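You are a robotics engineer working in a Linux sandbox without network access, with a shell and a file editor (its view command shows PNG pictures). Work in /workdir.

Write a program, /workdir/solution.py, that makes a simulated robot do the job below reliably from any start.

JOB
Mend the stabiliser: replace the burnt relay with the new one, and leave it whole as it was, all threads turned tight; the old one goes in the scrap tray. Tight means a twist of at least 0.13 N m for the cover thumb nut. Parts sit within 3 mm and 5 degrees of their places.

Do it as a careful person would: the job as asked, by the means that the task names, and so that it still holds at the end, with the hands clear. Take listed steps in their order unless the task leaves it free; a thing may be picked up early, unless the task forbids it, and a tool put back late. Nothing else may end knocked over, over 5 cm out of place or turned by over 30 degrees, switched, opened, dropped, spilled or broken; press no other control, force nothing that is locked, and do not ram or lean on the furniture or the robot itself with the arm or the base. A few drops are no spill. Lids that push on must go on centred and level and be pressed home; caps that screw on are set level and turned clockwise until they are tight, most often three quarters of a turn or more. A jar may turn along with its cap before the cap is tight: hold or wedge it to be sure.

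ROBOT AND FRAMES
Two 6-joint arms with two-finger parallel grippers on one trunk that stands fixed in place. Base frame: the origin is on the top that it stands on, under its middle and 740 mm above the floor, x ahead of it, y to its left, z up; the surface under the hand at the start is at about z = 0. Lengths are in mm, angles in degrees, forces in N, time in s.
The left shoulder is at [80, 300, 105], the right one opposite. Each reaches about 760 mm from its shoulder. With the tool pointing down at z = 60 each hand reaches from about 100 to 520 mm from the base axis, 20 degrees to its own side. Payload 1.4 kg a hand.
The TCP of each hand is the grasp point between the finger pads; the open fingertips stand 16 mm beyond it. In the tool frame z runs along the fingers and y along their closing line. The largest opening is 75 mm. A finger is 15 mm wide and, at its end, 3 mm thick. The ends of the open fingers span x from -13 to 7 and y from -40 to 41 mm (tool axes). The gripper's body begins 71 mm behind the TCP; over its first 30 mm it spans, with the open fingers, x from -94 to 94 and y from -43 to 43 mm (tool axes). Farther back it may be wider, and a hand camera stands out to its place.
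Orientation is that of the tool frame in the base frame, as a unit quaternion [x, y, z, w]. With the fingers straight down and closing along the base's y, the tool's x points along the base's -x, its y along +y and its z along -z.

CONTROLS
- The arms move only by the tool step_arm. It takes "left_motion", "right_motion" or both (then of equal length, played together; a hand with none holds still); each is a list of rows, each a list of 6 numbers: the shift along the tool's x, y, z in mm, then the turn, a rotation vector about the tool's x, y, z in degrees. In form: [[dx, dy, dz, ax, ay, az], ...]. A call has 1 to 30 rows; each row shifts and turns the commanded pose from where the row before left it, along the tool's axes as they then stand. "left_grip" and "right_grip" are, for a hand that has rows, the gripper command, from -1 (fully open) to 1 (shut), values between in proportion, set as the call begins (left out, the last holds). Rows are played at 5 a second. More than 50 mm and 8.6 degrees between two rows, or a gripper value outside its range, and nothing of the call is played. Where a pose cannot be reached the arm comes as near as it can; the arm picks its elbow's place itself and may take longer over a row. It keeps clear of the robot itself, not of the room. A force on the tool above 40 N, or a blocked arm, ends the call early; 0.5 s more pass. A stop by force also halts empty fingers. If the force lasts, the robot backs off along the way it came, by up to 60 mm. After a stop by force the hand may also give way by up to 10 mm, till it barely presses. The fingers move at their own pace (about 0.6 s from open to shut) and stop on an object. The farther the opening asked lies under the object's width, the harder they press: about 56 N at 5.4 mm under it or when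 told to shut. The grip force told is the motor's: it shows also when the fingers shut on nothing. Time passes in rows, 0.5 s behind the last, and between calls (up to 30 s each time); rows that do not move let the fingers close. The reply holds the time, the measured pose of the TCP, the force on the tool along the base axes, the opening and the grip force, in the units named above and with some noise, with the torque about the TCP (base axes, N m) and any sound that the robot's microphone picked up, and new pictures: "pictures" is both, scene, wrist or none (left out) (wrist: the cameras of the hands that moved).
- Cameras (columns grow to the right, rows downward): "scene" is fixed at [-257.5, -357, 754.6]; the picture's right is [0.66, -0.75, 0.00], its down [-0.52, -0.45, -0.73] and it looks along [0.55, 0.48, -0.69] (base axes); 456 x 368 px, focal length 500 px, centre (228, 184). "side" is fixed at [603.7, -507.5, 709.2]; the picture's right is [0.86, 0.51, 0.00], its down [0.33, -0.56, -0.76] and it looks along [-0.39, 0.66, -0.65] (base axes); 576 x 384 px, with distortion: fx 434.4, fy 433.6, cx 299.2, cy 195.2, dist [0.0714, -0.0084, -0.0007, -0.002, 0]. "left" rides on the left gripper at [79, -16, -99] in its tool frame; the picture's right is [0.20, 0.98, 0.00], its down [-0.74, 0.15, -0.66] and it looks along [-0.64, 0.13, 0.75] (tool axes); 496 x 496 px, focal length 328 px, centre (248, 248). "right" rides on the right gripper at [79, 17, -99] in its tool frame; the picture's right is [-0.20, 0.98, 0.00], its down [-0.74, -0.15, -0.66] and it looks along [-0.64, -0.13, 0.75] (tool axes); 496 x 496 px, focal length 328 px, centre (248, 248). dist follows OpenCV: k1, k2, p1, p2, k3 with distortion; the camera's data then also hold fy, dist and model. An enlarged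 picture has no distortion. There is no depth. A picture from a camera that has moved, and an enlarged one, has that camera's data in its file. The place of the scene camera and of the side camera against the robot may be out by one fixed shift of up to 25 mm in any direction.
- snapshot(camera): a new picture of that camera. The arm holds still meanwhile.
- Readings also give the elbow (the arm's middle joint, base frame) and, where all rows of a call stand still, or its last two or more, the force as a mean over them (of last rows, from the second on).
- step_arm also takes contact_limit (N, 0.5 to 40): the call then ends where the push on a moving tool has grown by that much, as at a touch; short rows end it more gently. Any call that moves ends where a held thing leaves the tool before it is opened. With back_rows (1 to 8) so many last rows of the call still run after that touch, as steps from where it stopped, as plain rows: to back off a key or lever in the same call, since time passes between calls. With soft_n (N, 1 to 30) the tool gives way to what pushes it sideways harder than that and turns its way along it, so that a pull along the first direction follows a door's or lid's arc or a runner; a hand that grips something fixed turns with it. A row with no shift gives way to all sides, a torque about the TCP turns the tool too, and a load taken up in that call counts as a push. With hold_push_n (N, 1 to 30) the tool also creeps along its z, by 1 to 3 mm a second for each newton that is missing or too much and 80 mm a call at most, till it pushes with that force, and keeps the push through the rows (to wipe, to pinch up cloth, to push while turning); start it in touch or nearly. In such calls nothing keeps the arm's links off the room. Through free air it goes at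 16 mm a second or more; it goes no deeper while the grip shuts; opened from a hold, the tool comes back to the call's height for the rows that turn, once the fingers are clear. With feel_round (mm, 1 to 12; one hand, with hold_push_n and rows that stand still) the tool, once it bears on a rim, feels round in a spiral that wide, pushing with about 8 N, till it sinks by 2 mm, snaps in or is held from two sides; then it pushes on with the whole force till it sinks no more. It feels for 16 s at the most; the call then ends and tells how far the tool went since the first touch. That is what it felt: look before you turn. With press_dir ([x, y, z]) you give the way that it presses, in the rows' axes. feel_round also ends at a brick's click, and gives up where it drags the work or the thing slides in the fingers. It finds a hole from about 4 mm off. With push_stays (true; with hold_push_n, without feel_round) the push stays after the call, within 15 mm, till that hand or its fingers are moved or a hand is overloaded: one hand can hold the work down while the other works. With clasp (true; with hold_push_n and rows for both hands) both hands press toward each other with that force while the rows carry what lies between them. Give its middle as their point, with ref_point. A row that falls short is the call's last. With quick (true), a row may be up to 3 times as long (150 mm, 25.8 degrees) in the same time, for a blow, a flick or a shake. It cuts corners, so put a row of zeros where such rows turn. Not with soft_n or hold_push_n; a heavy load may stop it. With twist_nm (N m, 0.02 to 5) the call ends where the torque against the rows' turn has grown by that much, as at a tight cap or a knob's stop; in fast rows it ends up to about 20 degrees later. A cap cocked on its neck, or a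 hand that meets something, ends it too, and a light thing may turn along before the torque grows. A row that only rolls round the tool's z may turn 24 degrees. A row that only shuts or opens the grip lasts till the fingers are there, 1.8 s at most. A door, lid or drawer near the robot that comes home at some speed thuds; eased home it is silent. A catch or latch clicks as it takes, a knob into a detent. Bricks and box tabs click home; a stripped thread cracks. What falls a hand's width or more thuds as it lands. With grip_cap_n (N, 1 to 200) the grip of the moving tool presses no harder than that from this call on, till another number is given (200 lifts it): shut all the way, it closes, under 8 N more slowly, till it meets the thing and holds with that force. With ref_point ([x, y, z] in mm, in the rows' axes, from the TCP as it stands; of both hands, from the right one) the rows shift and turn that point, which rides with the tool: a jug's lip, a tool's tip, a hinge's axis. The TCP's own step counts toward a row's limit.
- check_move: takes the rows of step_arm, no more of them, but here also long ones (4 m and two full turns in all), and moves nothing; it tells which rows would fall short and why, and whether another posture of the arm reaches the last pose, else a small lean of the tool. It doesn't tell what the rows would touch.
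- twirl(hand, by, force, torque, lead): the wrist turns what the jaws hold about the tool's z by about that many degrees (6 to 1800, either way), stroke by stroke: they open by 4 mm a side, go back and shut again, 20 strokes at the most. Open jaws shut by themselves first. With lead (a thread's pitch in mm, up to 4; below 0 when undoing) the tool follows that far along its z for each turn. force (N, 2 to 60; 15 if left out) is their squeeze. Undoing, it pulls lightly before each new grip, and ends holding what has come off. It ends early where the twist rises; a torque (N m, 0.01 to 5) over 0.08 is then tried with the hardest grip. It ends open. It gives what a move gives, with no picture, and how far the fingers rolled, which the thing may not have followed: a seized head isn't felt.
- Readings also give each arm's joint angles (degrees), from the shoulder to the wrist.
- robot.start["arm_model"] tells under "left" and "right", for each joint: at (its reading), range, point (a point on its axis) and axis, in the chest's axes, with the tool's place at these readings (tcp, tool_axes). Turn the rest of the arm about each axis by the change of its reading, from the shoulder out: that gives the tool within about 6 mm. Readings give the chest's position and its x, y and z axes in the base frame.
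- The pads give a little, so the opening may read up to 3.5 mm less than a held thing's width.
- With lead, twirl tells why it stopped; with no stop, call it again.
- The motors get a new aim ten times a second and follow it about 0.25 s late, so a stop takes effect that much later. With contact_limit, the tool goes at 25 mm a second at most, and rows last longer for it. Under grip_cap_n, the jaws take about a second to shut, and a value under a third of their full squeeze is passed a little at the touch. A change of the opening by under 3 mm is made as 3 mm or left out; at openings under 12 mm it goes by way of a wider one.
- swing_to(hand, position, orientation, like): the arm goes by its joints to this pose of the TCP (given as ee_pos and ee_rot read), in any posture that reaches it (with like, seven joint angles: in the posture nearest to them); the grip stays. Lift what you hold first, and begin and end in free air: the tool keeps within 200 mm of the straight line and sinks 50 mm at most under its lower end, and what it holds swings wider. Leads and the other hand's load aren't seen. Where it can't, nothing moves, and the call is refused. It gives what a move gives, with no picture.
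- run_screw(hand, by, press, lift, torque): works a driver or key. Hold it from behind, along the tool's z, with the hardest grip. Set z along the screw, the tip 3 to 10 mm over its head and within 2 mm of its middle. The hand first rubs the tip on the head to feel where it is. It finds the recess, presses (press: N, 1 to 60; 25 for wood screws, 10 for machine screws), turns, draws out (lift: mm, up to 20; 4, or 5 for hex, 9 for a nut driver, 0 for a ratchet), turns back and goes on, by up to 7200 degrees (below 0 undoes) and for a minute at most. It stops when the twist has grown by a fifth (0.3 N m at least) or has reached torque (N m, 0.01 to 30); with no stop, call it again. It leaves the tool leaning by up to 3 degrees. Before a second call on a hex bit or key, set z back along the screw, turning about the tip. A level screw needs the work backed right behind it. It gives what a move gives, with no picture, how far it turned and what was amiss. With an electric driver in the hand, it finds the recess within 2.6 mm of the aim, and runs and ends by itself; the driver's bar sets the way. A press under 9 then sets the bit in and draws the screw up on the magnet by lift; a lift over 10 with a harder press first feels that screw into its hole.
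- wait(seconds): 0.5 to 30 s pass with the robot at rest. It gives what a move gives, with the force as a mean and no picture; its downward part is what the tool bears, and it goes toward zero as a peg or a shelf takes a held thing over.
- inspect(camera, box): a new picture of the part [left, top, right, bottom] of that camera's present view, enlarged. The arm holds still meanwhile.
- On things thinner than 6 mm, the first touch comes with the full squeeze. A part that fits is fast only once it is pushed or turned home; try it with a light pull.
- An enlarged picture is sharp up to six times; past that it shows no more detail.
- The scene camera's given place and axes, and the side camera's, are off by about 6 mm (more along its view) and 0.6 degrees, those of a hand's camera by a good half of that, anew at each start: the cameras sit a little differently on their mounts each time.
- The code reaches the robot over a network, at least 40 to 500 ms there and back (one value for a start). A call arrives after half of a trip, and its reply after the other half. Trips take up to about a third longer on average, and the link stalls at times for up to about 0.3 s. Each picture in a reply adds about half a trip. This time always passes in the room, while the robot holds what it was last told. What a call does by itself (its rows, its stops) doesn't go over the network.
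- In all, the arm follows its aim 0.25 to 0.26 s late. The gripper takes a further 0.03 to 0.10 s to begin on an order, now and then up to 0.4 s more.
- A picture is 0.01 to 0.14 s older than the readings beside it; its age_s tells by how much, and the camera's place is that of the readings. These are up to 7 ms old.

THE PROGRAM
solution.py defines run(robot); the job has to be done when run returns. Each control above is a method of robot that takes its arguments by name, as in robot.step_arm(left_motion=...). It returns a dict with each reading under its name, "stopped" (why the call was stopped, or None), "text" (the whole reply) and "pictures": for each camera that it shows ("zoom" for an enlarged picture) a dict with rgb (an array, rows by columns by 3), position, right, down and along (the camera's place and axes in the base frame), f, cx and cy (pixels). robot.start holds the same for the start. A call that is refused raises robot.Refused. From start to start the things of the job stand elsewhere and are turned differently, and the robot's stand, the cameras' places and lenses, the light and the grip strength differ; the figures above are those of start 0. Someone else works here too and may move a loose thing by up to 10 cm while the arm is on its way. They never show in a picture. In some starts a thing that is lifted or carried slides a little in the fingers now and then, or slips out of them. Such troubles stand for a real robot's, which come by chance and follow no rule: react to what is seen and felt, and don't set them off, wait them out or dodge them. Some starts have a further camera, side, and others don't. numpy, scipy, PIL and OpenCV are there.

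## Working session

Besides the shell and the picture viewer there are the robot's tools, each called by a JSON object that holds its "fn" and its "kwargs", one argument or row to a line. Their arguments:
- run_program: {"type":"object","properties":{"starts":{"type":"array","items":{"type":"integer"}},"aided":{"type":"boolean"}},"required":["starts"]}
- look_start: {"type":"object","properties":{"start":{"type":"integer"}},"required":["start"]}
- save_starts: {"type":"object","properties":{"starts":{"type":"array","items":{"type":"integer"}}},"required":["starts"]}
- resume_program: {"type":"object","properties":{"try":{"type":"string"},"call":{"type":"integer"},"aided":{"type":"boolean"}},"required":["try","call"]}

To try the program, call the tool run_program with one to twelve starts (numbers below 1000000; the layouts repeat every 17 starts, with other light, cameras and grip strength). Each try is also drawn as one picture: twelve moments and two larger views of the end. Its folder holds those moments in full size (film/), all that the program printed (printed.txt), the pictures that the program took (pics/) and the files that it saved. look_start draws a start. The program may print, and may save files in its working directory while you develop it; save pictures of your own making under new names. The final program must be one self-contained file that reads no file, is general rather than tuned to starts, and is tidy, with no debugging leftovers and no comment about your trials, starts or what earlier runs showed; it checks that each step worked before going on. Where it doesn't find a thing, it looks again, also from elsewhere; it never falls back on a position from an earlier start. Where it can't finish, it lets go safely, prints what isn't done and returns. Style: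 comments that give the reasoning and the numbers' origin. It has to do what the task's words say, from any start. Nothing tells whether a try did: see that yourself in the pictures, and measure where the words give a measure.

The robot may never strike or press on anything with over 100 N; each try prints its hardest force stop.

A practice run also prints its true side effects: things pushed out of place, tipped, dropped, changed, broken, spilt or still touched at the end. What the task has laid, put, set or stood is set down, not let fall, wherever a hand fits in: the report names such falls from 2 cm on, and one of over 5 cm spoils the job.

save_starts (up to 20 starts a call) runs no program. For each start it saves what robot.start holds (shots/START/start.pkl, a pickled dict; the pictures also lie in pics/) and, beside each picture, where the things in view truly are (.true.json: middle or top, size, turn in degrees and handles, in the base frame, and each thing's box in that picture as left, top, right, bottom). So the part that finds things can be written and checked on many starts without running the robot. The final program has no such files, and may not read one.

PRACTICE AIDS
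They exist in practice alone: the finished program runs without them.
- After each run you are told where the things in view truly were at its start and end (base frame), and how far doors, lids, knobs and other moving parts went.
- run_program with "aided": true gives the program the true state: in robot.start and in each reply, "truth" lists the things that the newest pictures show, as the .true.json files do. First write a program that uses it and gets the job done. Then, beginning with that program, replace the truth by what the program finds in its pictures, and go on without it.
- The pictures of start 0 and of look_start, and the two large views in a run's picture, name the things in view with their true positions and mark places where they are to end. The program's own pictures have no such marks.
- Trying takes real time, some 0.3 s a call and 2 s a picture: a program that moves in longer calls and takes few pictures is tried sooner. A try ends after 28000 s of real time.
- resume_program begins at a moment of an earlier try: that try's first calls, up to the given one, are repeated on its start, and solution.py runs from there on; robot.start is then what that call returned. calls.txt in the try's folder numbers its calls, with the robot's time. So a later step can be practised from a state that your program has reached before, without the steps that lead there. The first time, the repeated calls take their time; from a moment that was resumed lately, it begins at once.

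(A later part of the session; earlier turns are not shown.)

```bash
cd /workdir; cat src/h_hands.py
```

```text
# ---------------------------------------------------------------- handling

def relay_grasps():
    """A relay is taken by either pair of faces, from its top or at any slant. Best is a grasp whose
    TCP is 5 mm short of the axis, 29 mm up the case: the fingertips then stay off the table when it
    lies. The others are for cramped places, and cost a fee."""
    yaw, slant, kind = grid(range(0, 360, 90), range(-180, 180, 10), range(4))
    height, short, fee = np.array([(29, 5, 0), (16, 5, 2), (26, 13, 2), (26, 22, 4)], float)[kind.astype(int)].T
    return tool_pose(vector(z=height), yaw, slant) @ shift(z=-short), fee


# Grasps are poses of the tool in the thing's own axes. A nut is taken with the fingertips 3 mm
# over its underside. The wrist can't point straight down at the height to which the cover has to
# be lifted, so its handle is taken at a slant.
GRASPS = {"cover": (tool_pose(146 * EZ, *grid((-90, 90), range(0, 51, 5))), 0),
          **dict.fromkeys(NUTS, (tool_pose(19 * EZ, np.arange(0, 360, 15)), 0)),
          **dict.fromkeys(("new relay", "burnt relay"), relay_grasps())}
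# Heights of a part over its place: where it is clear of everything, where it first meets what it
# fits into, and below which it must have gone in.
HEIGHTS = {"cover": (125, 27, 3), **dict.fromkeys(NUTS, (32, 11, 8)),
           **dict.fromkeys(("new relay", "burnt relay"), (50, 14, 8.5))}
# How hard a part is pushed into each thing: pins need up to 10 N, and the holder is light.
PUSH = {"chassis": 12, "cover": 5, "holder": 4}
# Where a part doesn't go in, it is aimed again, and then around that aim.
SEARCH = np.vstack([np.zeros((2, 3)), 1.5 * bearing(np.array([0, 180, 90, 270])), 3 * bearing(np.arange(45, 360, 90))])


class Hands(Eyes):
    """Picks things up, sets them down and puts them into each other."""

    def hold(self, arm, name, grasp):
        arm.held, arm.grasp = name, grasp
        arm.load = carry_balls(inv(grasp), balls_of(BOXES[name], 25 if name == "cover" else 8))
        self.room.take(name)
        self.carried.add(name)

    def let_go(self, arm):
        name = arm.held
        self.room.put(name, self.home(name) if name in self.fitted else arm.T @ inv(arm.grasp))
        arm.empty()
        arm.rest(3, grip=GRIPS[name][1])

    def check_hold(self, arm):
        """Finds how the thing sits in the fingers now. The pads fix its middle and its faces, but
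        it can slide and turn between them."""
        name = arm.held
        view = self.close_up(arm, name, arm.T @ inv(arm.grasp), 3)
        A = np.kron(np.eye(2), arm.grasp[:3, :3])
        A[:3, 3:] = np.cross(place(arm.grasp), A[:3, :3].T).T * np.pi / 180
        near, far = (fit_edges([view], SHAPES[name], view.tool @ inv(arm.grasp), A @ np.diag(slide) ** 2 @ A.T, search)
                     for slide, search in (([1, 0.5, 1, 0.5, 1.2, 0.5], False), ([4, 0.6, 4, 0.7, 7, 0.7], True)))
        fit = far if far.merit > near.merit + 0.12 else near
        if fit.merit > 0.45:
            self.hold(arm, name, inv(fit.T) @ view.tool)

    def pick(self, arm, name, grasp):
        """Comes down on the thing, looks at it from there and shuts the jaws on it."""
        self.park(self.other(arm))
        arm.go(arm.nearest(shift(z=40) @ self.room[name] @ grasp), grip=GRIPS[name][1])
        T = self.confirm(arm, name) @ grasp
        arm.move(shift(z=30) @ T, tries=1)
        arm.move(shift(z=13) @ T, tries=1)
        if arm.lower(T, 1.5, 6) > 4:
            raise Lost(name, "was in the fingers' way")
        T = self.confirm(arm, name, 1.0, 1.0) @ grasp
        arm.rest(3, grip=0, grip_cap_n=200)
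        if abs(arm.opening - GRIPS[name][0]) > 3:
            raise Lost(name, f"isn't between the jaws, which read {arm.opening:.0f} mm")
        # The jaws have centred it and squared it up.
        self.hold(arm, name, grasp @ screw(unscrew(inv(T) @ arm.T) * [1, 0, 1, 0, 1, 0]))

    def lift(self, arm, by=40.0):
        """Straight up. With a load it goes in stages, each of which steers it back over its place."""
        start = arm.T
        for z in [z for z in (8, 16, 26, 40, 60, 90) if z < by - 5 and arm.held] + [by]:
            arm.move(shift(z=z) @ start, tries=1, mm=10)

    def carry_over(self, arm, goal, height):
        arm.go(arm.nearest(shift(z=height) @ goal @ arm.grasp), 0.7)
        self.check_hold(arm)

    def set_down(self, arm, goal):
        """Lowers what the hand holds to the pose goal until it rests, and lets go."""
        name = arm.held
        self.carry_over(arm, goal, 40)
        arm.move(shift(z=12) @ goal @ arm.grasp, tries=2)
        if arm.lower(goal @ arm.grasp, -5, 4, 3) > 8:
            raise Stuck(f"something is in the way of the {name}")
        self.let_go(arm)
        self.room.put(name, settled(name, goal, self.room[name]))
        self.lift(arm)

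    def insert(self, arm, base, local):
        """Lowers what the hand holds into its place local on the thing base, and returns that
        pose as the hand's camera sees it."""
        name = arm.held
        clear, rim, inside = HEIGHTS[name]
        self.carry_over(arm, self.room[base] @ local, clear)
        goal = self.confirm(arm, base) @ local
        for k, offset in enumerate(SEARCH):
            arm.move(shift(z=rim + 14) @ pose(offset) @ goal @ arm.grasp, mm=10)
            self.check_hold(arm)
            goal = self.confirm(arm, base, *(3, 3) if k else (1, 1)) @ local
            if arm.lower(pose(offset) @ goal @ arm.grasp, inside, PUSH[base], rim) <= inside:
                return goal
        raise Stuck(f"the {name} doesn't go in")

    # -- choosing grasps and places

    def costs(self, arm, name, places, grasps):
        """What speaks against each grasp of the thing at each of these places."""
        tools = places[:, None] @ grasps
        usable = (abs(tools[..., 2, 1]) < (0.55 if name == "cover" else 0.3)) & (tools[..., 2, 2] < -0.3)
        cost = np.full(usable.shape, np.inf)
        cost[usable] = arm.cost(tools[usable], GRIPS[name][1], (name,))
        return cost

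    def rests(self, name, step):
        """Free places on the table for the thing, and how much each is in the way of other work.
        The cover has few places to go to, so the other things leave one of them free."""
        stance = stances(name)[0]
        radius = norm(carry(stance, corners(*BOXES[name][0]))[:, :2], axis=1).max()
        x, y = grid(np.arange(100, 501, step), np.arange(-500, 501, step))
        space = self.room.gap(np.c_[x, y, np.full((len(x), 2), (20, radius))][:, None], (name, "table"))
        if name != "cover" and "cover" in self.fitted:
            space = np.minimum(space, norm(vector(x, y) - self.spared, axis=1) - radius - size("cover"))
        free = space > 25
        places = shift(x[free], y[free])[:, None] @ spin(z=np.arange(0, 360, 20)) @ stance
        return places.reshape(-1, 4, 4), np.repeat(np.maximum(size(name) / 2 + 75 - space[free], 0) / 25, 18)

    def put_aside(self, arm):
        """Sets what the hand holds on the table, or the new relay in its holder."""
        name = arm.held
        rests, cramped = self.rests(name, 50)
        ways, falls = layings(name)
        places, cost = (rests[:, None] @ ways).reshape(-1, 4, 4), np.add.outer(cramped, falls / 4).ravel()
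        if name == "new relay":
            places, cost = np.concatenate([places, self.stands()]), np.r_[cost, np.full(24, -1)]
        cost += self.costs(arm, name, places, arm.grasp[None])[:, 0]
        cost += norm(arm.solve(places @ arm.grasp)[0] - arm.q, axis=1) / 100
        if not np.isfinite(cost.min()):
            raise Stuck(f"there is no place for the {name}")
        self.leave(arm, places[cost.argmin()])

    def leave(self, arm, goal):
        """Leaves what the hand holds at that pose, and sees how it has come to rest."""
        name = arm.held
        if name == "new relay" and goal[2, 2] > 0.99:
            self.stand_up(arm, inv(self.room["holder"]) @ goal)
        else:
            self.set_down(arm, goal)
        if "relay" in name:
            self.examine(name, arm)
        else:
            self.confirm(arm, name)

    def cost_table(self, name, places, wanted):
        """The costs by place, arm and grasp, for the grasps that are wanted of each arm."""
        cost = np.full((len(places),) + wanted.shape, np.inf)
        for k, arm in enumerate(self.arms):
            cost[:, k, wanted[k]] = self.costs(arm, name, places, GRASPS[name][0][wanted[k]])
        return cost

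    def next_move(self, name, toll):
        """The arm and grasp that the thing is to be taken with, and where it then has to be set
        down to be taken anew (None if it needn't). toll(arm, grasps) tells what speaks against
        holding it so in the end. The plan is made backward from there: the new relay may be stood
        in its holder, twice if need be, and before that anything may be turned on the table."""
        grasps, fees = GRASPS[name]
        ahead = np.array([toll(arm, grasps) for arm in self.arms]) + fees
        every = np.ones(ahead.shape, bool)
        here, stops = self.cost_table(name, self.room[name][None], every)[0], np.zeros(ahead.shape + (4, 4))

        def stop_at(places, cost, wanted):
            through = self.cost_table(name, places, wanted) + fees + cost[:, None, None] + 3
            better = through.min(0, initial=np.inf) < ahead
            if better.any():
                stops[better], ahead[better] = places[through.argmin(0)[better]], through.min(0)[better]

        def onward(places):
            return (self.cost_table(name, places, np.isfinite(ahead)) + ahead).min((1, 2))

        if name == "new relay":
            # Its key is read while it stands in the holder, so it has to have been there.
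            for unread in self.room[name][2, 2] < 0.99, False:
                if unread or (here + ahead).min() > 15:
                    cost = onward(self.stands())
                    ahead += np.inf if unread else 0
                    stop_at(self.stands(), cost, every)
        if (here + ahead).min() > 15:
            rests, cramped = self.rests(name, 100)
            rest = onward(rests) + cramped / 2 + norm(place(rests) - place(self.room[name]), axis=1) / 150
            rests, rest = rests[np.isfinite(rest)], rest[np.isfinite(rest)]
            for way, fall in zip(*layings(name)):
                if fall < 1 or (here + ahead).min() > 25:
                    stop_at(rests @ way, rest + fall / 4, np.isfinite(here))
        k, g = np.unravel_index((here + ahead).argmin(), here.shape)
        if not np.isfinite(here + ahead)[k, g]:
            raise Stuck(f"no hand can take the {name} to its place")
        return self.arms[k], grasps[g], stops[k, g] if stops[k, g].any() else None

    def fetch(self, name, toll):
        """Returns the arm that holds the thing, free of everything, in a grasp that toll allows."""
        for _ in range(6):
            arm, grasp, stop = self.next_move(name, toll)
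            self.pick(arm, name, grasp)
            self.fitted.discard(name)
            within = self.room.gap(arm.bulk_now()[4], ("table", "holder")) < 0
            self.lift(arm, max(40, within * HEIGHTS[name][0]))
            if stop is None:
                return arm
            self.leave(arm, stop)
        raise Stuck(f"the {name} can't be got into the right grasp")

    def empty_hands(self):
        for arm in self.arms:
            if arm.held:
                self.put_aside(arm)

    def examine(self, name, first=None):
        if name == "new relay" and self.room[name][2, 2] > 0.99:
            self.read_key(name, first)
        else:
            self.study(name, first)

    def stand_up(self, arm, local):
        name, goal = arm.held, self.insert(arm, "holder", local)
        arm.lower(goal @ arm.grasp, -3, 4, 3)
        self.let_go(arm)
        self.room.put(name, settled(name, self.room["holder"] @ local, self.room[name]))
        self.lift(arm)

    def retreat(self):
        """Takes the hands out of the work and parks them. They keep what they have lifted."""
        for arm in sorted(self.arms, key=lambda arm: not arm.held):
            arm.ease()
            if arm.held in self.fitted:
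                self.let_go(arm)
            elif not arm.held and arm.opening > 3:
                arm.rest(3, grip=max(arm.opening + 10, 38))
        for arm in self.arms:
            if arm.gap(arm.q) < 20:
                self.lift(arm, HEIGHTS[arm.held][0] if arm.held else 40)
        self.park_both(self.arms[0])
```

```bash
cd /workdir; cat src/f_arm.py
```

```text
# -------------------------------------------------------------------- arms

rng = np.random.default_rng(0)
# For each thing: the jaws' reading when they hold it, and their opening beside it.
GRIPS = {"cover": (13.8, 38), "first nut": (19.7, 38), "second nut": (19.7, 38),
         "new relay": (34.3, 50), "burnt relay": (34.3, 50)}
# The joints follow their command like springs of so many N m a radian.
STIFFNESS = np.array([80, 80, 80, 10, 10, 10])


class Arm(Chain):
    """One arm. self.T is where its fingers truly are: the reading, corrected for the joints' zero
    errors, which calibrate() finds from pictures, and for their sag."""

    def __init__(self, robot, side, room, start):
        super().__init__(start, side)
        self.robot, self.side, self.room = robot, side, room
        room.arms.append(self)
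        self.mirror = 1 if side == "left" else -1
        self.set_errors(np.zeros(11))
        self.doubt = (8.0, 2.5)
        self.sounds, self.balked, self.mishaps = [], False, np.zeros((0, 6))
        self.body = Room()
        self.body.things.update(room.things)
        self.body.put(side, pose(self.base), [((-34, -106, 0), (42, 106, 62)), ((-54, -30, 0), (60, 30, 155)),
                                              ((-32, -54, 0), (36, 54, 155))])
        self.empty()
        self.note(start)
        self.whole = start["pictures"][side]
        self.mount = self.given_mount = inv(self.read) @ View(self.whole).T
        shoulder, elbow, knuckle = self.points[1:4]
        # The forearm sets out from 60 mm above the elbow; the motor of joint 5 juts out in front.
        knee = elbow + 60 * turn(-76.2 * self.axes[2]) @ unit(knuckle - elbow)
        motor = self.wrist + 55 * unit(np.cross(self.wrist - knuckle, self.axes[3]))
        self.bulk = ((1, beads(shoulder + 0.3 * (elbow - shoulder), elbow, 38, 44, 5)),
                     (2, beads(knee, knuckle, 42, 38, 6)), (3, beads(self.wrist, motor, 40, 38, 2)))

    def empty(self):
        self.held, self.grasp, self.load = None, None, np.zeros((0, 4))

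    # -- kinematics

    def levers(self, q, point=(0, 0, 0)):
        """For each joint, how a point in the tool's axes shifts (in m) and turns when the joint
        turns by a radian. That is also the joint's share in a force and a torque at the point."""
        links = np.stack(self.links(q), -3)
        points, axes = (np.einsum("...jab,jb->...ja", links[..., :3, :3], v) for v in (self.points, self.axes))
        way = carry(links[..., 5:, :, :] @ self.tool, point) - points - place(links)
        return np.concatenate([np.cross(axes, way) / 1000, axes], -1)

    def sag(self, q):
        """The gears yield to the hand's weight: degrees for each metre of its lever on a joint."""
        return self.levers(q, (-44, 0, -110))[..., 2] * [0, -1.8, 0, -4.4, -7.7, 0]

    def wound(self, q, wrench):
        """The command under which the arm holds the posture q against a force and a torque."""
        return q - np.degrees(self.levers(q) @ wrench / STIFFNESS)

    def strength(self, q):
        """The most that the hand can push up or down with. The command may lead it by about
        90 mm, and a force of 40 N would stop it."""
        return np.minimum(0.09 / (self.levers(q)[..., 2] ** 2 / STIFFNESS).sum(-1), 36)

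    def set_errors(self, errors):
        """Six zero errors, then a shift and a tilt of the whole arm. The readings have been made to
        agree with the fingers' place in the start posture, and with their pitch under its sag."""
        self.errors, self.zero = errors, errors[:6]
        home = self.forward(self.home + self.zero + self.sag(self.home))
        self.stand = pose(place(self.tool)) @ screw(np.r_[errors[6:], 0] - [0, 0, 0, 0, 0.83, 0]) @ pose(-place(home))

    def true_pose(self, q):
        return self.stand @ self.forward(q + self.zero + self.sag(q))

    def solve(self, T):
        """The joint readings that put the fingers at T, and how many degrees the joints have left
        there: below 0 where T is out of reach."""
        q, short = self.backward(inv(self.stand) @ T)
        q = q - self.zero - self.sag(q - self.zero)
        return q, np.where(short > 0, -short, self.slack(q))

    def nearest(self, T):
        """Like solve, but where joint 4 would pass its stop the hand leans outward instead."""
        for _ in range(6):
            q = self.solve(T)[0]
            lean = np.maximum(q[..., 3] - (self.high[3] - 1.5), 0)
            if lean.max() < 0.05:
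                break
            T = pose(place(T), turn(-0.75 * lean[..., None] * bearing(self.signs[0] * q[..., 0] + 90)) @ T[..., :3, :3])
        return np.clip(q, self.low + 1, self.high - 1)

    def facing(self, p, tilt=0.0, roll=0.0):
        """The pose at p with the fingers tipped away from this arm's base."""
        return tool_pose(p, heading(p - self.base), tilt, roll)

    # -- clearance

    def hand(self, opening):
        fingers = [finger_points(FINGER_BALLS, finger, opening, self.mirror) for finger in (-1, 1)]
        return np.vstack(fingers + [HAND_BALLS * [1, self.mirror, 1, 1]])

    def balls(self, q, opening=None, read=False):
        """Upper arm, forearm, wrist, hand and load; with an opening, the hand is taken to be empty.
        With read, they are where the robot believes them to be, which may be 30 mm off."""
        links = self.links(q) if read else [self.stand @ link for link in self.links(q + self.zero + self.sag(q))]
        front = (self.hand(self.opening), self.load) if opening is None else (self.hand(opening), self.load[:0])
        return [carry_balls(links[j], balls) for j, balls in self.bulk] + [
            carry_balls(links[5] @ self.tool, balls) for balls in front]

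    def bulk_now(self):
        return self.balls(self.q)

    def parking(self, yaw=18.0, tilt=22.0):
        return self.solve(self.facing(self.base + 190 * bearing(self.mirror * yaw) + 230 * EZ, tilt))[0]

    def partner(self, skip, read=False):
        """The other arm's balls. Plans skip "arms": they count on it being parked by then."""
        other = self.room.arms[self is self.room.arms[0]]
        return other.balls(other.parking(), 75, read) if "arms" in skip else other.balls(other.q, None, read)

    def own_gap(self, q, opening=None, skip=()):
        """How near the robot believes the hand to be to its body and to the other hand. It refuses
        to go on somewhere between 12 and -15 mm, for its shapes differ from these."""
        hand = carry_balls(self.forward(q), self.hand(self.opening if opening is None else opening))
        return np.minimum(self.body.gap(hand, ("table",)), ball_gap(hand, self.partner(skip, True)[3]) - 5)

    def gap(self, q, opening=None, skip=()):
        """How near the arm and its load come to the things, to the other arm and to the arm itself.
        The links' shapes are known only roughly, so they count as 12 mm nearer."""
        upper, fore, wrist, hand, load = self.balls(q, opening)
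        front = np.concatenate([hand, load], -2)
        links = np.minimum(self.room.gap(np.concatenate([fore, wrist], -2), skip),
                           self.room.gap(upper, (*skip, self.side)))
        arms = ball_gap(np.concatenate([upper, fore, wrist, front], -2), np.vstack(self.partner(skip))) - 10
        return np.min([self.room.gap(front, skip), ball_gap(front, upper), links - 12, arms,
                       self.own_gap(q, opening, skip)], 0)

    def cost(self, T, opening, skip=()):
        """What speaks against working at the poses T and coming down to them from 40 mm above:
        infinite where that can't be done, else the larger the nearer to end stops and things."""
        q, slack = self.solve(T)
        cost, skip = np.full(len(T), np.inf), (*skip, "arms")
        ok = np.flatnonzero(slack > 6)
        for part in np.array_split(ok, len(ok) // 2000 + 1):
            gap = self.gap(q[part], opening, skip) if len(part) else np.zeros(0)
            part, gap = part[gap > 1], gap[gap > 1]
            if len(part):
                above = shift(z=40) @ T[part]
                high = self.nearest(above)
                fine = (norm(place(self.true_pose(high)) - place(above), axis=-1) < 3) & (self.gap(high, opening, skip) > 1)
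                near = np.maximum(18 - self.own_gap(q[part], opening, skip), 0) / 2
                # Where something went wrong before, another posture is tried if there is one.
                again = 8 * np.exp(-(norm(q[part, None] - self.mishaps, axis=-1) / 30) ** 2).sum(-1)
                cost[part] = np.where(fine, 6 / slack[part] + 2 / gap + near + again, np.inf)
        return cost

    def free(self, a, b, margin):
        """Whether the joints can go straight from a to b. Beside an obstacle the margin starts at
        what is there and grows with the distance."""
        way = np.linspace(a, b, int(np.clip(abs(b - a).max() / 2.5, 4, 50)) + 1)
        gap, points = self.gap(way), place(self.forward(way))
        run = np.cumsum(norm(np.diff(points, axis=0, prepend=points[:1]), axis=-1), 0)
        need = np.minimum(gap[0] + 0.15 * run, gap[-1] + 0.15 * (run[-1] - run)) - 1.5
        return (gap >= np.minimum(need, margin)).all(0)

    def branches(self, ways, reach, turning, margin):
        """Some of these ways, each made longer by a free move. Most of them draw the hand up and in."""
        n, ways = 60, [ways[k] for k in rng.integers(len(ways), size=60)]
        q = np.array([way[-1] for way in ways])
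        step = spin(z=self.signs[0] * q[:, 0]) @ pose(reach * rng.uniform([-110, -50, -10], [40, 50, 170], (n, 3)))
        via = self.nearest(pose(place(step)) @ self.true_pose(q))
        via[::2] += rng.normal(size=(n // 2, 6)) * [12 * reach, 0, 0, turning, turning, 1.5 * turning]
        good = np.flatnonzero((self.gap(via) > np.minimum(self.gap(q) + 3, margin)) & (self.slack(via) > 0))
        good = good[self.free(q[good], via[good], margin)] if len(good) else good
        return [np.vstack([ways[k], via[k]]) for k in good]

    def route(self, goal):
        """Postures that lead to the goal. If the direct way isn't free, ways branch out from both
        ends until two can be joined. They keep 14 mm off everything, or else 7 mm."""
        def length(pair):
            return norm(np.diff(np.vstack([pair[0], pair[1][::-1]]), axis=0) * [1, 1, 1, 0.6, 0.6, 0.3], axis=1).sum()

        for margin in (14.0, 7.0):
            trees = [self.q[None]], [goal[None]]
            for reach, turning in (0.4, 0), (1, 0), (1, 8), (0.4, 15), (2, 25), (0.7, 15), (1, 25), (2, 40), (1, 15):
                pairs = sorted(((a, b) for a in trees[0][-70:] for b in trees[1][-70:]), key=length)
                for a, b in pairs[:10] + pairs[10::max(1, len(pairs) // 25)]:
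                    if self.free(a[-1], b[-1], margin):
                        return np.vstack([a[1:], b[::-1]])
                for tree in trees:
                    tree += self.branches(tree, reach, turning, margin)
        raise Stuck(f"the {self.side} arm found no free way")

    # -- readings

    def note(self, reply):
        key = self.side + "_"
        self.read = pose(reply[key + "ee_pos"], Rotation.from_quat(reply[key + "ee_rot"]).as_matrix())
        self.q = np.array(reply[key + "joint angles"])[self.joints]
        self.force, self.torque = np.array(reply[key + "force"]), np.array(reply[key + "wrist_torque"])
        self.opening, self.squeeze = reply[key + "opening"], reply[key + "grasp_force"]

    def error(self):
        return self.true_pose(self.q) @ inv(self.forward(self.q))

    @property
    def T(self):
        return self.error() @ self.read

    # -- pictures

    def view_of(self, picture):
        view = View(picture)
        view.camera, view.q, view.read = self, self.q, view.T @ inv(self.given_mount)
        view.tool = self.error() @ view.read
        view.T = view.tool @ self.mount
        hulls = [finger_points(hull, finger, self.opening, self.mirror) for finger in (-1, 1) for hull in FINGER_HULLS]
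        for hull in hulls + [corners(*RAIL_BOX)]:
            view.hide(carry(view.tool, hull))
        return view

    def look(self, at=None, radius=30.0):
        """A picture from the hand's camera; with at, an enlarged one of the ball around it."""
        if at is None:
            return self.view_of(self.robot.snapshot(camera=self.side)["pictures"][self.side])
        box = zoom_box(self.whole, carry(inv(self.T @ self.mount), at), radius)
        return self.view_of(self.robot.inspect(camera=self.side, box=box)["pictures"]["zoom"])

    def viewpoints(self, target, distance, elevation=(35, 85), azimuth=(-180, 180), aim=(0, -0.35), skip=()):
        """Free postures with the target in plain sight, nearest first. aim is where it shows, in
        focal lengths from the picture's middle: the fingers fill much of the lower half."""
        far, up, around, roll = rng.uniform(*np.array([distance, elevation, azimuth, (-180, 180)]).T, (6000, 4)).T
        ray = unit([*aim, 1])
        straighten = pose(R=turn(unit(np.cross(ray, EZ)) * between(ray, EZ)))
        cameras = tool_pose(target, around + 180, 90 - up, roll) @ shift(z=-far) @ straighten
        q, slack = self.solve(cameras @ inv(self.mount))
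        order = np.argsort(norm((q - self.q) * [1, 1, 1, 1, 1, 0.6], axis=1))
        order = order[slack[order] > 3][:400]
        q, sight = q[order], np.linspace(target, place(cameras[order]), 25, axis=1)[:, 2:]
        sight = np.concatenate([sight, np.full(sight.shape[:-1] + (1,), 2.0)], -1)
        good = (self.gap(q) > 20) & (self.room.gap(sight, (*skip, "table")) > 0)
        return q[good & (ball_gap(sight, np.vstack(self.partner(skip))) > 0)]

    def find_mount(self):
        """The camera sits up to 10 mm off its given place; the fingers' outlines tell how far."""
        view = self.look()
        view.hidden[:] = 0
        fit = fit_edges([view], lambda eye: finger_shape(self.opening, self.mirror), view.tool,
                        [4, 4, 4, 0.35, 0.35, 0.35])
        if fit.quality > 0.7:
            self.mount = inv(fit.T) @ view.T
        return fit.quality > 0.7

    # -- motion

    def play(self, rows, grip=None, **options):
        options[self.side + "_motion"] = np.round(rows, 3).tolist()
        if grip is not None:
            options[self.side + "_grip"] = float(np.clip(1 - grip / 37.5, -1, 1))
        reply = self.robot.step_arm(**options)
        for arm in self.room.arms:
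            arm.note(reply)
        self.sounds.append(reply.get("heard") or "")
        if self.held and self.opening < GRIPS[self.held][0] - 5:
            name, T = self.held, self.T @ inv(self.grasp)
            self.empty()
            self.room.put(name, T)
            raise Lost(name, "slipped out of the fingers")
        self.balked = "would meet the robot's body" in reply["text"] or "leant on" in reply["text"]
        return reply["stopped"]

    def rest(self, rows=2, grip=None, **options):
        return self.play(np.zeros((rows, 6)), grip, **options)

    def trace(self, postures, start=None, **options):
        """Plays the steps between these joint readings; tells why it stopped, if it did."""
        poses = self.forward(np.asarray(postures))
        poses = poses if start is None else np.concatenate([start[None], poses])
        rows = unscrew(inv(poses[:-1]) @ poses[1:])
        # A row may shift by 50 mm and turn by 8.6 degrees; a longer one is played in parts.
        parts = 1 + (norm(rows.reshape(-1, 2, 3), axis=2) // [49, 8.5]).max(1).astype(int)
        rows = np.repeat(rows / parts[:, None], parts, 0)
        for i in range(0, len(rows), 30):
            stopped = self.play(rows[i:i + 30], **options)
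            if stopped:
                return stopped
        return None

    def follow(self, postures, **options):
        """Like trace, but from the reading, which makes up for what the hand lags. The commanded
        pose is turned against the reading by up to 2 degrees, or 5 mm in 150 mm; so a longer way
        is cut into legs."""
        way = np.vstack([place(self.read), place(self.forward(np.asarray(postures)))])
        legs = min(len(postures), 1 + int(norm(np.diff(way, axis=0), axis=1).sum() // 150))
        for leg in np.array_split(postures, legs):
            stopped = self.trace(leg, self.read, **options)
            if stopped:
                return stopped
        return None

    def straight(self, T, mm=20.0, degrees=6.0):
        """Joint readings along the straight way to T."""
        start = self.T
        way, twist = place(T) - place(start), rotvec(inv(start) @ T)
        n = int(np.ceil(max(norm(way) / mm, norm(twist) / degrees, 1e-3)))
        k = np.arange(1, n + 1)[:, None] / n
        return self.nearest(pose(place(start) + k * way, start[:3, :3] @ turn(k * twist)))

    def move(self, T, tol=1.5, tries=4, mm=20.0, degrees=6.0, **options):
        """Goes straight to T. The joints' friction leaves the hand a few mm short, so the rest is
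        sent again until the readings are within tol (mm, and half as many degrees)."""
        for _ in range(tries):
            postures = self.straight(T, mm, degrees)
            stopped = self.follow(postures, **options)
            if stopped:
                return stopped
            miss = unscrew(inv(self.read) @ self.forward(postures[-1]))
            if norm(miss[:3]) < tol and norm(miss[3:]) < max(tol / 2, 0.6):
                break
        return None

    def rolled(self):
        return self.angles(self.T)[0][5]

    def roll(self, to, grip, **options):
        """Gives the jaws time to do as told, and then rolls the hand about its own axis, which
        a row may do by 24 degrees."""
        by = to - self.rolled()
        n = int(abs(by) // 23) + 1
        return self.play([np.zeros(6)] * 2 + [np.r_[np.zeros(5), by / n]] * n, grip, **options)

    def lean(self, way, twist=(0, 0, 0)):
        """Puts the commanded pose further on (base axes) while the hand is held up by something."""
        row = (np.array([way, twist], float) @ self.read[:3, :3]).ravel() / 2
        return self.play([row, row, np.zeros(6), np.zeros(6)])

    def bear(self, force, most=8.0, twist=(0, 0, 0)):
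        """One step towards bearing straight down with that force, or pulling up if it is below 0.
        Each joint's spring is wound up by its share, so the soft wrist doesn't tip over. Half of
        any side load is taken off with it, which would make a fingertip slide or a plug jam."""
        felt = np.r_[self.force, self.torque]
        change = 0.5 * (np.r_[0, 0, 0, twist] - felt)
        change[2] = np.clip(force - felt[2], -most, most)
        return self.trace([self.wound(self.q, felt)] + [self.wound(self.q, felt + change)] * 3)

    def ease(self):
        """Takes a push or pull off, as far as it can be told from friction and a load's weight."""
        for _ in range(6):
            if not -12 < self.force[2] < 6:
                self.bear(0, 12)

    def lower(self, T, until, force, touch=0.0):
        """Sinks towards the pose T and returns the height above it at which the hand ends: under
        until, or where it has come to bear with that force. Steps of 3 mm, always downward, keep
        the joints sliding, so that the hand also steers sideways to within half a millimetre.
        The force is judged by the way that the hand falls behind, which friction doesn't falsify;
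        higher than touch, the hand may still be crossing the dead band of its joints."""
        lead, height = 0.0, self.T[2, 3] - T[2, 3]
        while height > until and lead < (2 * force if height < touch + 4 else 30):
            self.follow(self.straight(shift(z=height - 3) @ T))
            if self.balked:
                raise Stuck(f"something is in the way of the {self.side} arm")
            sunk, height = height - self.T[2, 3] + T[2, 3], self.T[2, 3] - T[2, 3]
            lead = 0.0 if sunk > 2 else lead + 3 - max(sunk, 0)
        return height

    def go(self, goal, pace=1.0, grip=None):
        """Goes to the joint readings goal through free air, and comes to rest there."""
        if grip is not None and abs(grip - self.opening) > 3:
            self.rest(1, grip)
        postures = [self.q]
        for q in self.route(goal):
            way = self.forward(np.linspace(postures[-1], q, 20))
            run = norm(unscrew(inv(way[:-1]) @ way[1:]).reshape(-1, 2, 3), axis=2).sum(0)
            n = int(np.ceil(max(run[0] / 32, run[1] / 6.5, abs(q - postures[-1]).max() / 6, 1) / pace))
            postures += list(np.linspace(postures[-1], q, n + 1)[1:])
        stopped = self.follow(postures[1:] + [goal] * 2)
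        if stopped:
            raise Stuck(f"the {self.side} arm was stopped on its way: {stopped}")
        if abs(self.q - goal).max() > 12:
            raise Stuck(f"the {self.side} arm didn't get where it was sent")


class Camera:
    """A fixed camera; error is the correction of its given place."""

    def __init__(self, robot, name):
        self.robot, self.name, self.whole = robot, name, robot.start["pictures"][name]
        self.error, self.doubt = np.eye(4), (14.0, 0.6)

    def look(self, at=None, radius=None):
        if at is None:
            view = View(self.robot.snapshot(camera=self.name)["pictures"][self.name])
        else:
            box = zoom_box(self.whole, carry(inv(self.error @ View(self.whole).T), at), radius)
            view = View(self.robot.inspect(camera=self.name, box=box)["pictures"]["zoom"])
        view.T, view.camera = self.error @ view.T, self
        return view


def zoom_box(picture, Xc, radius):
    """The box around a ball at Xc (camera axes), kept inside the picture and under 6 times."""
    h, w = picture["rgb"].shape[:2]
    half = np.clip(picture["f"] * radius / max(Xc[2], 1), min(h, w) / 12, min(h, w) / 2)
    u, v = Xc[:2] / max(Xc[2], 1) * picture["f"] + [picture["cx"], picture["cy"]]
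    u, v = np.clip(u, half, w - half), np.clip(v, half, h - half)
    return [int(u - half), int(v - half), int(u + half), int(v + half)]


def seen_from(view, T, mm, degrees, own=(0, 0, 0, 0, 0, 0)):
    """The uncertainty of a thing's pose T: that of the camera that shows it, and its own, which is
    given along and about the base's axes."""
    A, B = np.eye(6), np.kron(np.eye(2), T[:3, :3].T)
    A[:3, 3:] = np.cross(carry(inv(T), place(view.T)), np.eye(3)).T * np.pi / 180
    return A @ np.diag(np.repeat([mm, degrees], 3) ** 2.0) @ A.T + B @ np.diag(np.square(own, dtype=float)) @ B.T


def calibrate(sights, guess):
    """Finds the arms' errors and the stabiliser's pose on the table from sights of it: (arm, view,
    fit). Returns that pose and, for each sight, how many standard deviations it is off."""
    arms = list(dict.fromkeys(arm for arm, _, _ in sights))
    # Play in the gears leaves about 0.4 mm and 0.12 degrees that no fixed error explains.
    weights = np.array([inv(np.linalg.cholesky(fit.cov + seen_from(view, fit.T, 0.4, 0.12))) for _, view, fit in sights])
    seen = np.array([inv(fit.T) @ view.T @ inv(view.read @ arm.mount) @ arm.forward(view.q) for arm, view, fit in sights])
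    owner, q = np.array([arms.index(arm) for arm, _, _ in sights]), np.array([view.q for _, view, _ in sights])

    def located(x):
        return guess @ screw(np.r_[x[0], x[1], 0, 0, 0, x[2]])

    def misses(x):
        tools = np.zeros(seen.shape)
        for k, arm in enumerate(arms):
            arm.set_errors(x[3 + 11 * k:14 + 11 * k])
            tools[owner == k] = arm.true_pose(q[owner == k])
        return np.einsum("nab,nb->na", weights, unscrew(seen @ inv(tools) @ located(x)))

    # The errors' usual sizes: half a degree at the big joints, 1 to 3 degrees at the wrist.
    spread = np.r_[30, 30, 10, np.tile([0.5, 0.5, 0.5, 2, 1.5, 2.5, 1.2, 1.2, 1.2, 0.25, 0.4], len(arms))]
    x = least_squares(lambda x: np.r_[misses(x).ravel(), x / spread],
                      np.r_[0, 0, 0, np.concatenate([arm.errors for arm in arms])], loss="soft_l1", f_scale=2).x
    return located(x), np.sqrt((misses(x) ** 2).mean(1))
```

```bash
cd /workdir; cat src/g_eyes.py
```

```text
# ----------------------------------------------------------- finding things

def settled(name, old, new):
    """The resting pose old, slid and turned on its level top as near to the pose new as it gets."""
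    before, after = middle(name, old), middle(name, new)
    return shift(*after[:2]) @ spin(z=rotvec(new @ inv(old))[2]) @ shift(*-before[:2]) @ old


class Eyes:
    """Keeps track of where everything is. places holds where the parts belong in the stabiliser's
    frame, and fitted names those that are there."""

    def __init__(self, robot):
        self.room = Room()
        # The robot's mast leans back from a round foot on the origin.
        self.room.put("foot", np.eye(4), [((-47, -25, 0), (47, 25, 50)), ((-25, -47, 0), (25, 47, 50)),
                                          ((-38, -38, 0), (38, 38, 50)), ((-34, -34, 0), (34, 34, 120))])
        self.room.put("mast", shift(z=90) @ spin(y=-23), [((-24, -24, 0), (24, 24, 600))])
        self.arms = [Arm(robot, side, self.room, robot.start) for side in ("left", "right")]
        self.cameras = [Camera(robot, name) for name in ("scene", "side") if name in robot.start["pictures"]]
        self.places = {"cover": np.eye(4), "burnt relay": SEAT}
        self.places.update({nut: pose(stud + COVER_TOP * EZ) for nut, stud in zip(NUTS, STUDS)})
        self.fitted, self.carried, self.lost = set(self.places), set(), set()
        self.surveyed, self.spared = False, np.zeros(3)
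        for arm in self.arms:
            self.room.put(arm.side, pose(arm.base), [((-38, -38, 0), (45, 38, 135)), ((-36, -100, 0), (36, 100, 3))])

    def other(self, arm):
        return self.arms[arm is self.arms[0]]

    def park(self, arm, *stance):
        goal = arm.parking(*stance)
        if abs(goal - arm.q).max() > 5:
            arm.go(goal)

    def park_both(self, first):
        """Where one arm bars the other's way, it has to go first."""
        try:
            self.park(first)
        except Stuck:
            self.park(self.other(first))
            self.park(first)
        self.park(self.other(first))

    def home(self, name):
        return self.room["chassis"] @ self.places[name]

    def stands(self):
        return self.room["holder"] @ STAND @ spin(z=np.arange(0, 360, 15))

    def put(self, name, T):
        """Notes a thing's place. The stabiliser takes its parts with it."""
        if name == "cover" and name in self.room and T[:3, 0] @ self.room[name][:3, 0] < 0:
            # The cover looks the same from both sides, but it is to go back as it was.
            T = T @ spin(z=180)
        if name == "cover" and name in self.fitted:
            name, T = "chassis", T @ inv(self.places[name])
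        self.room.put(name, T)
        if name == "chassis":
            for part in self.fitted:
                self.room.put(part, self.home(part))

    def outside(self):
        """What shows of the stabiliser."""
        return "cover" if "cover" in self.fitted else "chassis"

    # -- fitting shapes

    def fit(self, view, name, T, own):
        """Fits a thing that is expected at T; own says how far off it may be, in base axes."""
        nuts = [i for i, nut in enumerate(NUTS) if nut in self.fitted]
        skip = ("chassis", *self.fitted) if name in self.fitted and "relay" not in name else (name,)
        skip = {*skip} - {"cover"} | {name}

        def shape(eye):
            edges = cover_shape(eye, nuts) if name == "cover" else SHAPES[name](eye)
            return edges[self.room.in_sight(carry(T, edges[:, :3]), place(view.T), skip, view.camera)]

        return fit_edges([view], shape, T, seen_from(view, T, *view.camera.doubt, own))

    def close_up(self, camera, name, T, mm):
        """A picture of the thing. Enlarged to under 0.2 mm a pixel, it would show the knurls and
        bevels that the shapes leave out."""
        return camera.look(middle(name, T), max(50, size(name) + 3 * mm + camera.doubt[0]))

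    def confirm(self, camera, name, mm=3.0, degrees=3.0):
        """Corrects the place of a thing at rest, and returns its pose as this camera sees it."""
        guess = self.room[name]
        fit = self.fit(self.close_up(camera, name, guess, mm), name, guess, [mm, mm, 0.3, 0.3, 0.3, degrees])
        if fit.merit > 0.45:
            self.put(name, settled(name, guess, fit.T))
            return fit.T
        if fit.count < (30 if fit.quality > 0.3 else 15):
            # Too little of it shows to tell anything new.
            return guess
        raise Lost(name, "doesn't show in its place")

    def visit(self, target, distance, elevation=(45, 85), azimuth=(-180, 180), skip=(), first=None):
        """Takes an empty hand to where it sees the target, the nearer one if it can, and returns it."""
        for arm in sorted(self.arms, key=lambda arm: (arm is not first, norm(target - arm.base))):
            postures = arm.viewpoints(target, distance, elevation, azimuth, skip=(*skip, "arms"))
            if len(postures) and not arm.held:
                if not self.other(arm).held:
                    self.park(self.other(arm))
                arm.go(postures[0], grip=75)
                return arm
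        return None

    def study(self, name, first=None, azimuth=(-180, 180)):
        """Has a close look at a thing, and returns the camera that it was had with."""
        target, distance = middle(name, self.room[name]) + 15 * EZ, np.array([130, 220]) + size(name) / 2
        skip = ("chassis", *self.fitted) if name == self.outside() else (name,)
        camera = self.visit(target, distance, azimuth=azimuth, skip=skip, first=first) or self.cameras[0]
        T = self.room[name]
        if name not in ("chassis", "holder", *self.fitted) and not ("relay" in name and T[2, 2] > 0.99):
            # From afar, a loose thing's ends and sides are easily taken for each other.
            low = carry(T, corners(*BOXES[name][0]))[:, 2].min()
            fit, T = self.identify(camera, name, vector(*target[:2], low), [T])
            if fit.merit > 0.5:
                self.put(name, T)
        self.confirm(camera, name, 5, 5)
        return camera

    def read_key(self, name, first=None):
        """A relay's outline is the same whichever way its key faces. Only the white marks on its
        top tell, which are bluer than amber, brown or black."""
        x, y = grid(np.arange(-15.5, 16), np.arange(-15.5, 16))
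        white = np.any([(x > low[0]) & (y > low[1]) & (x < high[0]) & (y < high[1]) for low, high in MARKS[name]], 0)
        for azimuth in (-180, 180), (-180, 0), (0, 180):
            camera = self.study(name, first, azimuth)
            view, guesses = self.close_up(camera, name, self.room[name], 0), self.room[name] @ spin(z=[0, 90, 180, 270])
            uv = view.project(carry(guesses, vector(x, y, RELAY_TOP)))
            match = np.array([np.corrcoef(blue, white)[0, 1] for blue in view.colour(uv)[..., 2]])
            if view.shows(uv).all() and match.max() > np.sort(match)[-2] + 0.15:
                self.put(name, guesses[match.argmax()])
                return
        raise Stuck(f"the key of the {name} can't be made out")

    # -- searching

    def likely_spots(self, view, name, near=None):
        """Places where a thing of this colour could rest, the likeliest first. A thing that fell or
        was moved is seldom more than 120 mm from the place near."""
        for other in (*NUTS, "new relay", "burnt relay"):
            if other in self.room:
                view.hide(carry(self.room[other], corners(*BOXES[other][0])))
        x, y = np.meshgrid(np.arange(-60, 640, 4.0), np.arange(-640, 641, 4.0), indexing="ij")
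        tops = self.room.top(vector(x, y).reshape(-1, 3))
        if name == "cover" and name in self.fitted:
            tops[:, 2] = COVER_BOX[0][2]
        points = tops + middle(name, stances(name)[0]) * (1.5 if name in ("cover", "chassis") else 1)
        uv = view.project(points)
        shown = view.shows(uv)
        shown[shown] = self.room.in_sight(points[shown], place(view.T), looker=view.camera)
        if shown.sum() < 100:
            return np.zeros((0, 3))
        colour = np.log(view.colour(uv.reshape(x.shape + (2,))).reshape(-1, 3) + 12)
        red, green, blue = (colour - np.median(colour[shown], 0)).T
        usual, scatter = TINTS[name]
        off = (vector(red - green, blue - green, (red + green + blue) / 3) - usual) / scatter
        like = ndimage.gaussian_filter((shown * np.exp(-0.5 * (off ** 2).sum(1))).reshape(x.shape), size(name) / 12)
        peak = ((like == ndimage.maximum_filter(like, int(size(name) / 2))) & (like > 0.06)).ravel()
        spots, like = tops[peak], like.ravel()[peak]
        if near is not None:
            like = like / (1 + (norm((spots - near)[:, :2], axis=1) / 120) ** 4)
        return spots[np.argsort(-like)][:3]

    def identify(self, camera, name, spot, last=()):
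        """The best fit of a thing in any of its stances around the spot, and the pose that it then
        rests in. The search misses now and then, so a poor one is made again around its best.
        last holds poses near which a thing that was carried may also have come to lean."""
        mm, tried = 4 + size(name) / 7, []
        view = self.close_up(camera, name, pose(spot) @ stances(name)[0], mm)
        for _ in range(3):
            guesses = pose(spot) @ spin(z=rng.uniform(-10, 10)) @ stances(name)
            if name == "new relay" and "holder" in self.room and norm(spot - place(self.room["holder"])) < 50:
                guesses = np.concatenate([guesses, self.stands()[:6:2]])
            tried += [(self.fit(view, name, T, [mm, mm, 0.5, 0.5, 0.5, 9]), T) for T in guesses]
            fit, guess = max(tried, key=lambda pair: pair[0].evidence)
            guess = settled(name, guess, fit.T)
            fit = self.fit(view, name, guess, [3, 3, 0.5, 0.5, 0.5, 3])
            if fit.merit > 0.7 and fit.count > 2 * size(name):
                return fit, settled(name, guess, fit.T)
            spot = vector(*(middle(name, guess)[:2] + rng.normal(size=2) * mm / 2), spot[2])
        if len(last) and name in self.carried - self.fitted:
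            free = self.tumbled(view, name, [guess, *last])
            if free.merit > 0.66 and free.evidence > 1.3 * fit.evidence:
                return free, free.T
        return fit, settled(name, guess, fit.T)

    def tumbled(self, view, name, guesses):
        """The best fit of a thing that has fallen and may lean on others at any slant. Poses are
        drawn around the guesses, and then ever nearer around those that fit best."""
        centre, fits = pose(middle(name, np.eye(4))), [Fit(T) for T in guesses]
        for scale in 1.0, 0.8, 0.5, 0.25:
            spread = scale * np.repeat([8 + size(name) / 8, 14], 3)
            drawn = [fits[k % len(fits)].T @ centre @ screw(rng.normal(size=6) * spread) @ inv(centre) for k in range(32)]
            fits += [self.fit(view, name, T, spread / 2) for T in drawn]
            fits = sorted(fits, key=lambda fit: -fit.evidence)[:5]
        return self.fit(view, name, fits[0].T, [2] * 6)

    def lookouts(self, near=None):
        """The fixed cameras, then the hands: around the place near, and then over the whole table.
        Until the tall things have been found, the hands only turn inward where they are parked."""
        yield from self.cameras
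        if not self.surveyed:
            for arm in self.arms:
                for yaw, tilt in (-30, 22), (-25, 50):
                    self.park(arm, yaw, tilt)
                    yield arm
                self.park(arm)
            return
        targets = vector(*grid((330, 100), (230, 0, -230, 450, -450)))
        sides = [(-180, 180)] * len(targets)
        if near is not None:
            targets = [near * [1, 1, 0]] * 3 + sorted(targets, key=lambda p: norm(p - near))
            sides = [(-180, -60), (60, 180), (-60, 60)] + sides
        for target, side in zip(targets, sides):
            arm = self.visit(self.room.top(target[None])[0] + 20 * EZ, (240, 380), (55, 88), side)
            if arm:
                yield arm

    def find(self, name):
        """Searches for a thing, from more and more places."""
        parts = ["chassis", *self.fitted] if name == self.outside() else [name]
        known = {part: self.room.things[part] for part in parts if part in self.room}
        near, last = None, ()
        if name in known:
            near = middle(name, self.room[name])
            last = shift(z=np.linspace(0, middle(name, stances(name)[0])[2] - near[2], 4)) @ self.room[name]
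        for camera in self.lookouts(near):
            # Where the thing was must not hide it; but the arms still keep clear of that place.
            for part in known:
                self.room.take(part)
            spots = self.likely_spots(camera.look(), name, near)
            found = next((T for fit, T in (self.identify(camera, name, spot, last) for spot in spots)
                          if fit.merit > 0.6), None)
            self.room.things.update(known)
            if found is not None:
                return self.put(name, found)
        raise Stuck(f"the {name} can't be found")

    def find_leaflet(self, views):
        """Tries every place from which the leaflet would face the robot for light paper inside its
        border and none outside. 22 mm to either side allow for the cameras' errors."""
        x, y, yaw = grid(np.arange(240, 640, 14), np.arange(-420, 421, 14), np.arange(-48, 49, 6))
        poses = shift(x, y) @ spin(z=yaw) @ LEAFLET_LEAN
        border, score = leaflet_shape(None)[::5], np.zeros(len(poses))
        for view in views:
            light = np.log(ndimage.grey_closing(view.rgb.mean(2), 9) + 12)
            rings = []
            for way in (22, 8, -22, -45):
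                uv = view.project(carry(poses, border[:, :3] + way * border[:, 6:9]))
                u, v = np.clip(uv, 0, [view.w - 1, view.h - 1]).astype(int).transpose(2, 0, 1)
                rings.append(np.where(view.shows(uv), light[v, u], np.nan))
            step = np.fmax(*rings[:2]) - np.fmax(*rings[2:])
            front = carry(inv(poses), place(view.T))[:, 2] > 0
            score += front * np.nansum(np.clip((step - 0.1) / 0.4, -1, 1), 1)
        return poses[score.argmax()]

    def put_leaflet(self, T, margin):
        """The board, and the prop behind it."""
        side, top = LEAFLET[0] / 2 + margin, LEAFLET[1] + margin
        self.room.put("leaflet", T, [((-side, -margin, -30), (side, top, margin)), ((-side, 60, -170), (side, 200, 0))])

    # -- getting to know the room

    def calibrate_arms(self):
        """Shows each hand's camera the closed stabiliser from seven very different postures."""
        sights = []
        for arm in self.arms:
            visited, good, arm.doubt = [], 0, (8.0, 2.5)
            while good < 7:
                if len(visited) - good > 3:
                    raise Lost("cover", "doesn't show in its place")
                S = self.room["chassis"]
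                postures = arm.viewpoints(place(S) + 110 * EZ, (170, 270) if good else (230, 330), (30, 88),
                                          skip=("chassis", *self.fitted))
                if not len(postures):
                    raise Stuck(f"the {arm.side} hand gets no sight of the stabiliser")
                if visited:
                    novelty = norm((postures[:, None] - visited) * [1, 1, 1, 1, 1, 0.6], axis=2).min(1)
                    postures = postures[np.argsort(-novelty)[len(postures) // 8:]]
                arm.go(postures[0])
                visited.append(arm.q)
                view, mm = arm.look(), 1 if sights else 15
                fit = self.fit(view, "cover", S, [mm, mm, 0, 0, 0, 1 if sights else 3])
                if fit.merit > 0.6:
                    sights.append((arm, view, fit))
                    S, misses = calibrate(sights, S)
                    self.put("chassis", S)
                    arm.doubt, good = (4.0, 1.0), good + 1
            arm.doubt = (1.0, 0.25)
            self.park(arm)
        if np.median(misses) > 1.5:
            raise Lost("cover", "moved while it was being measured")

    def survey(self):
        """Finds the tall things roughly, and then sets all cameras right by the stabiliser."""
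        # No loose thing is higher than a lying relay.
        self.room.table = 35.0
        for arm in self.arms:
            for height in (150, 120, 180):
                arm.move(arm.facing(arm.base + [200, arm.mirror * 60, height]), tries=1)
                if arm.find_mount():
                    break
            self.park(arm)
        self.find("cover")
        self.put_leaflet(self.find_leaflet([camera.look() for camera in self.lookouts()]), 35)
        self.calibrate_arms()
        S = self.room["chassis"]
        for camera in self.cameras:
            fit = self.fit(self.close_up(camera, "cover", S, 5), "cover", S, np.zeros(6))
            if fit.merit > 0.6:
                camera.error, camera.doubt = S @ inv(fit.T) @ camera.error, (2.0, 0.2)
        views = [camera.look() for camera in self.lookouts()]
        leaflet = self.find_leaflet(views)
        fit = fit_edges(views, leaflet_shape, leaflet, seen_from(views[0], leaflet, 1, 0.1, [15, 15, 0, 0, 0, 4]))
        self.put_leaflet(*(fit.T, 6) if fit.merit > 0.35 else (leaflet, 25))
        self.surveyed = True

    def find_parts(self):
        names = ("holder", "tray", "new relay")
        for name in names:
            if name not in self.room:
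                self.find(name)
        for name in names:
            self.study(name)
        self.room.table = 0.0
```

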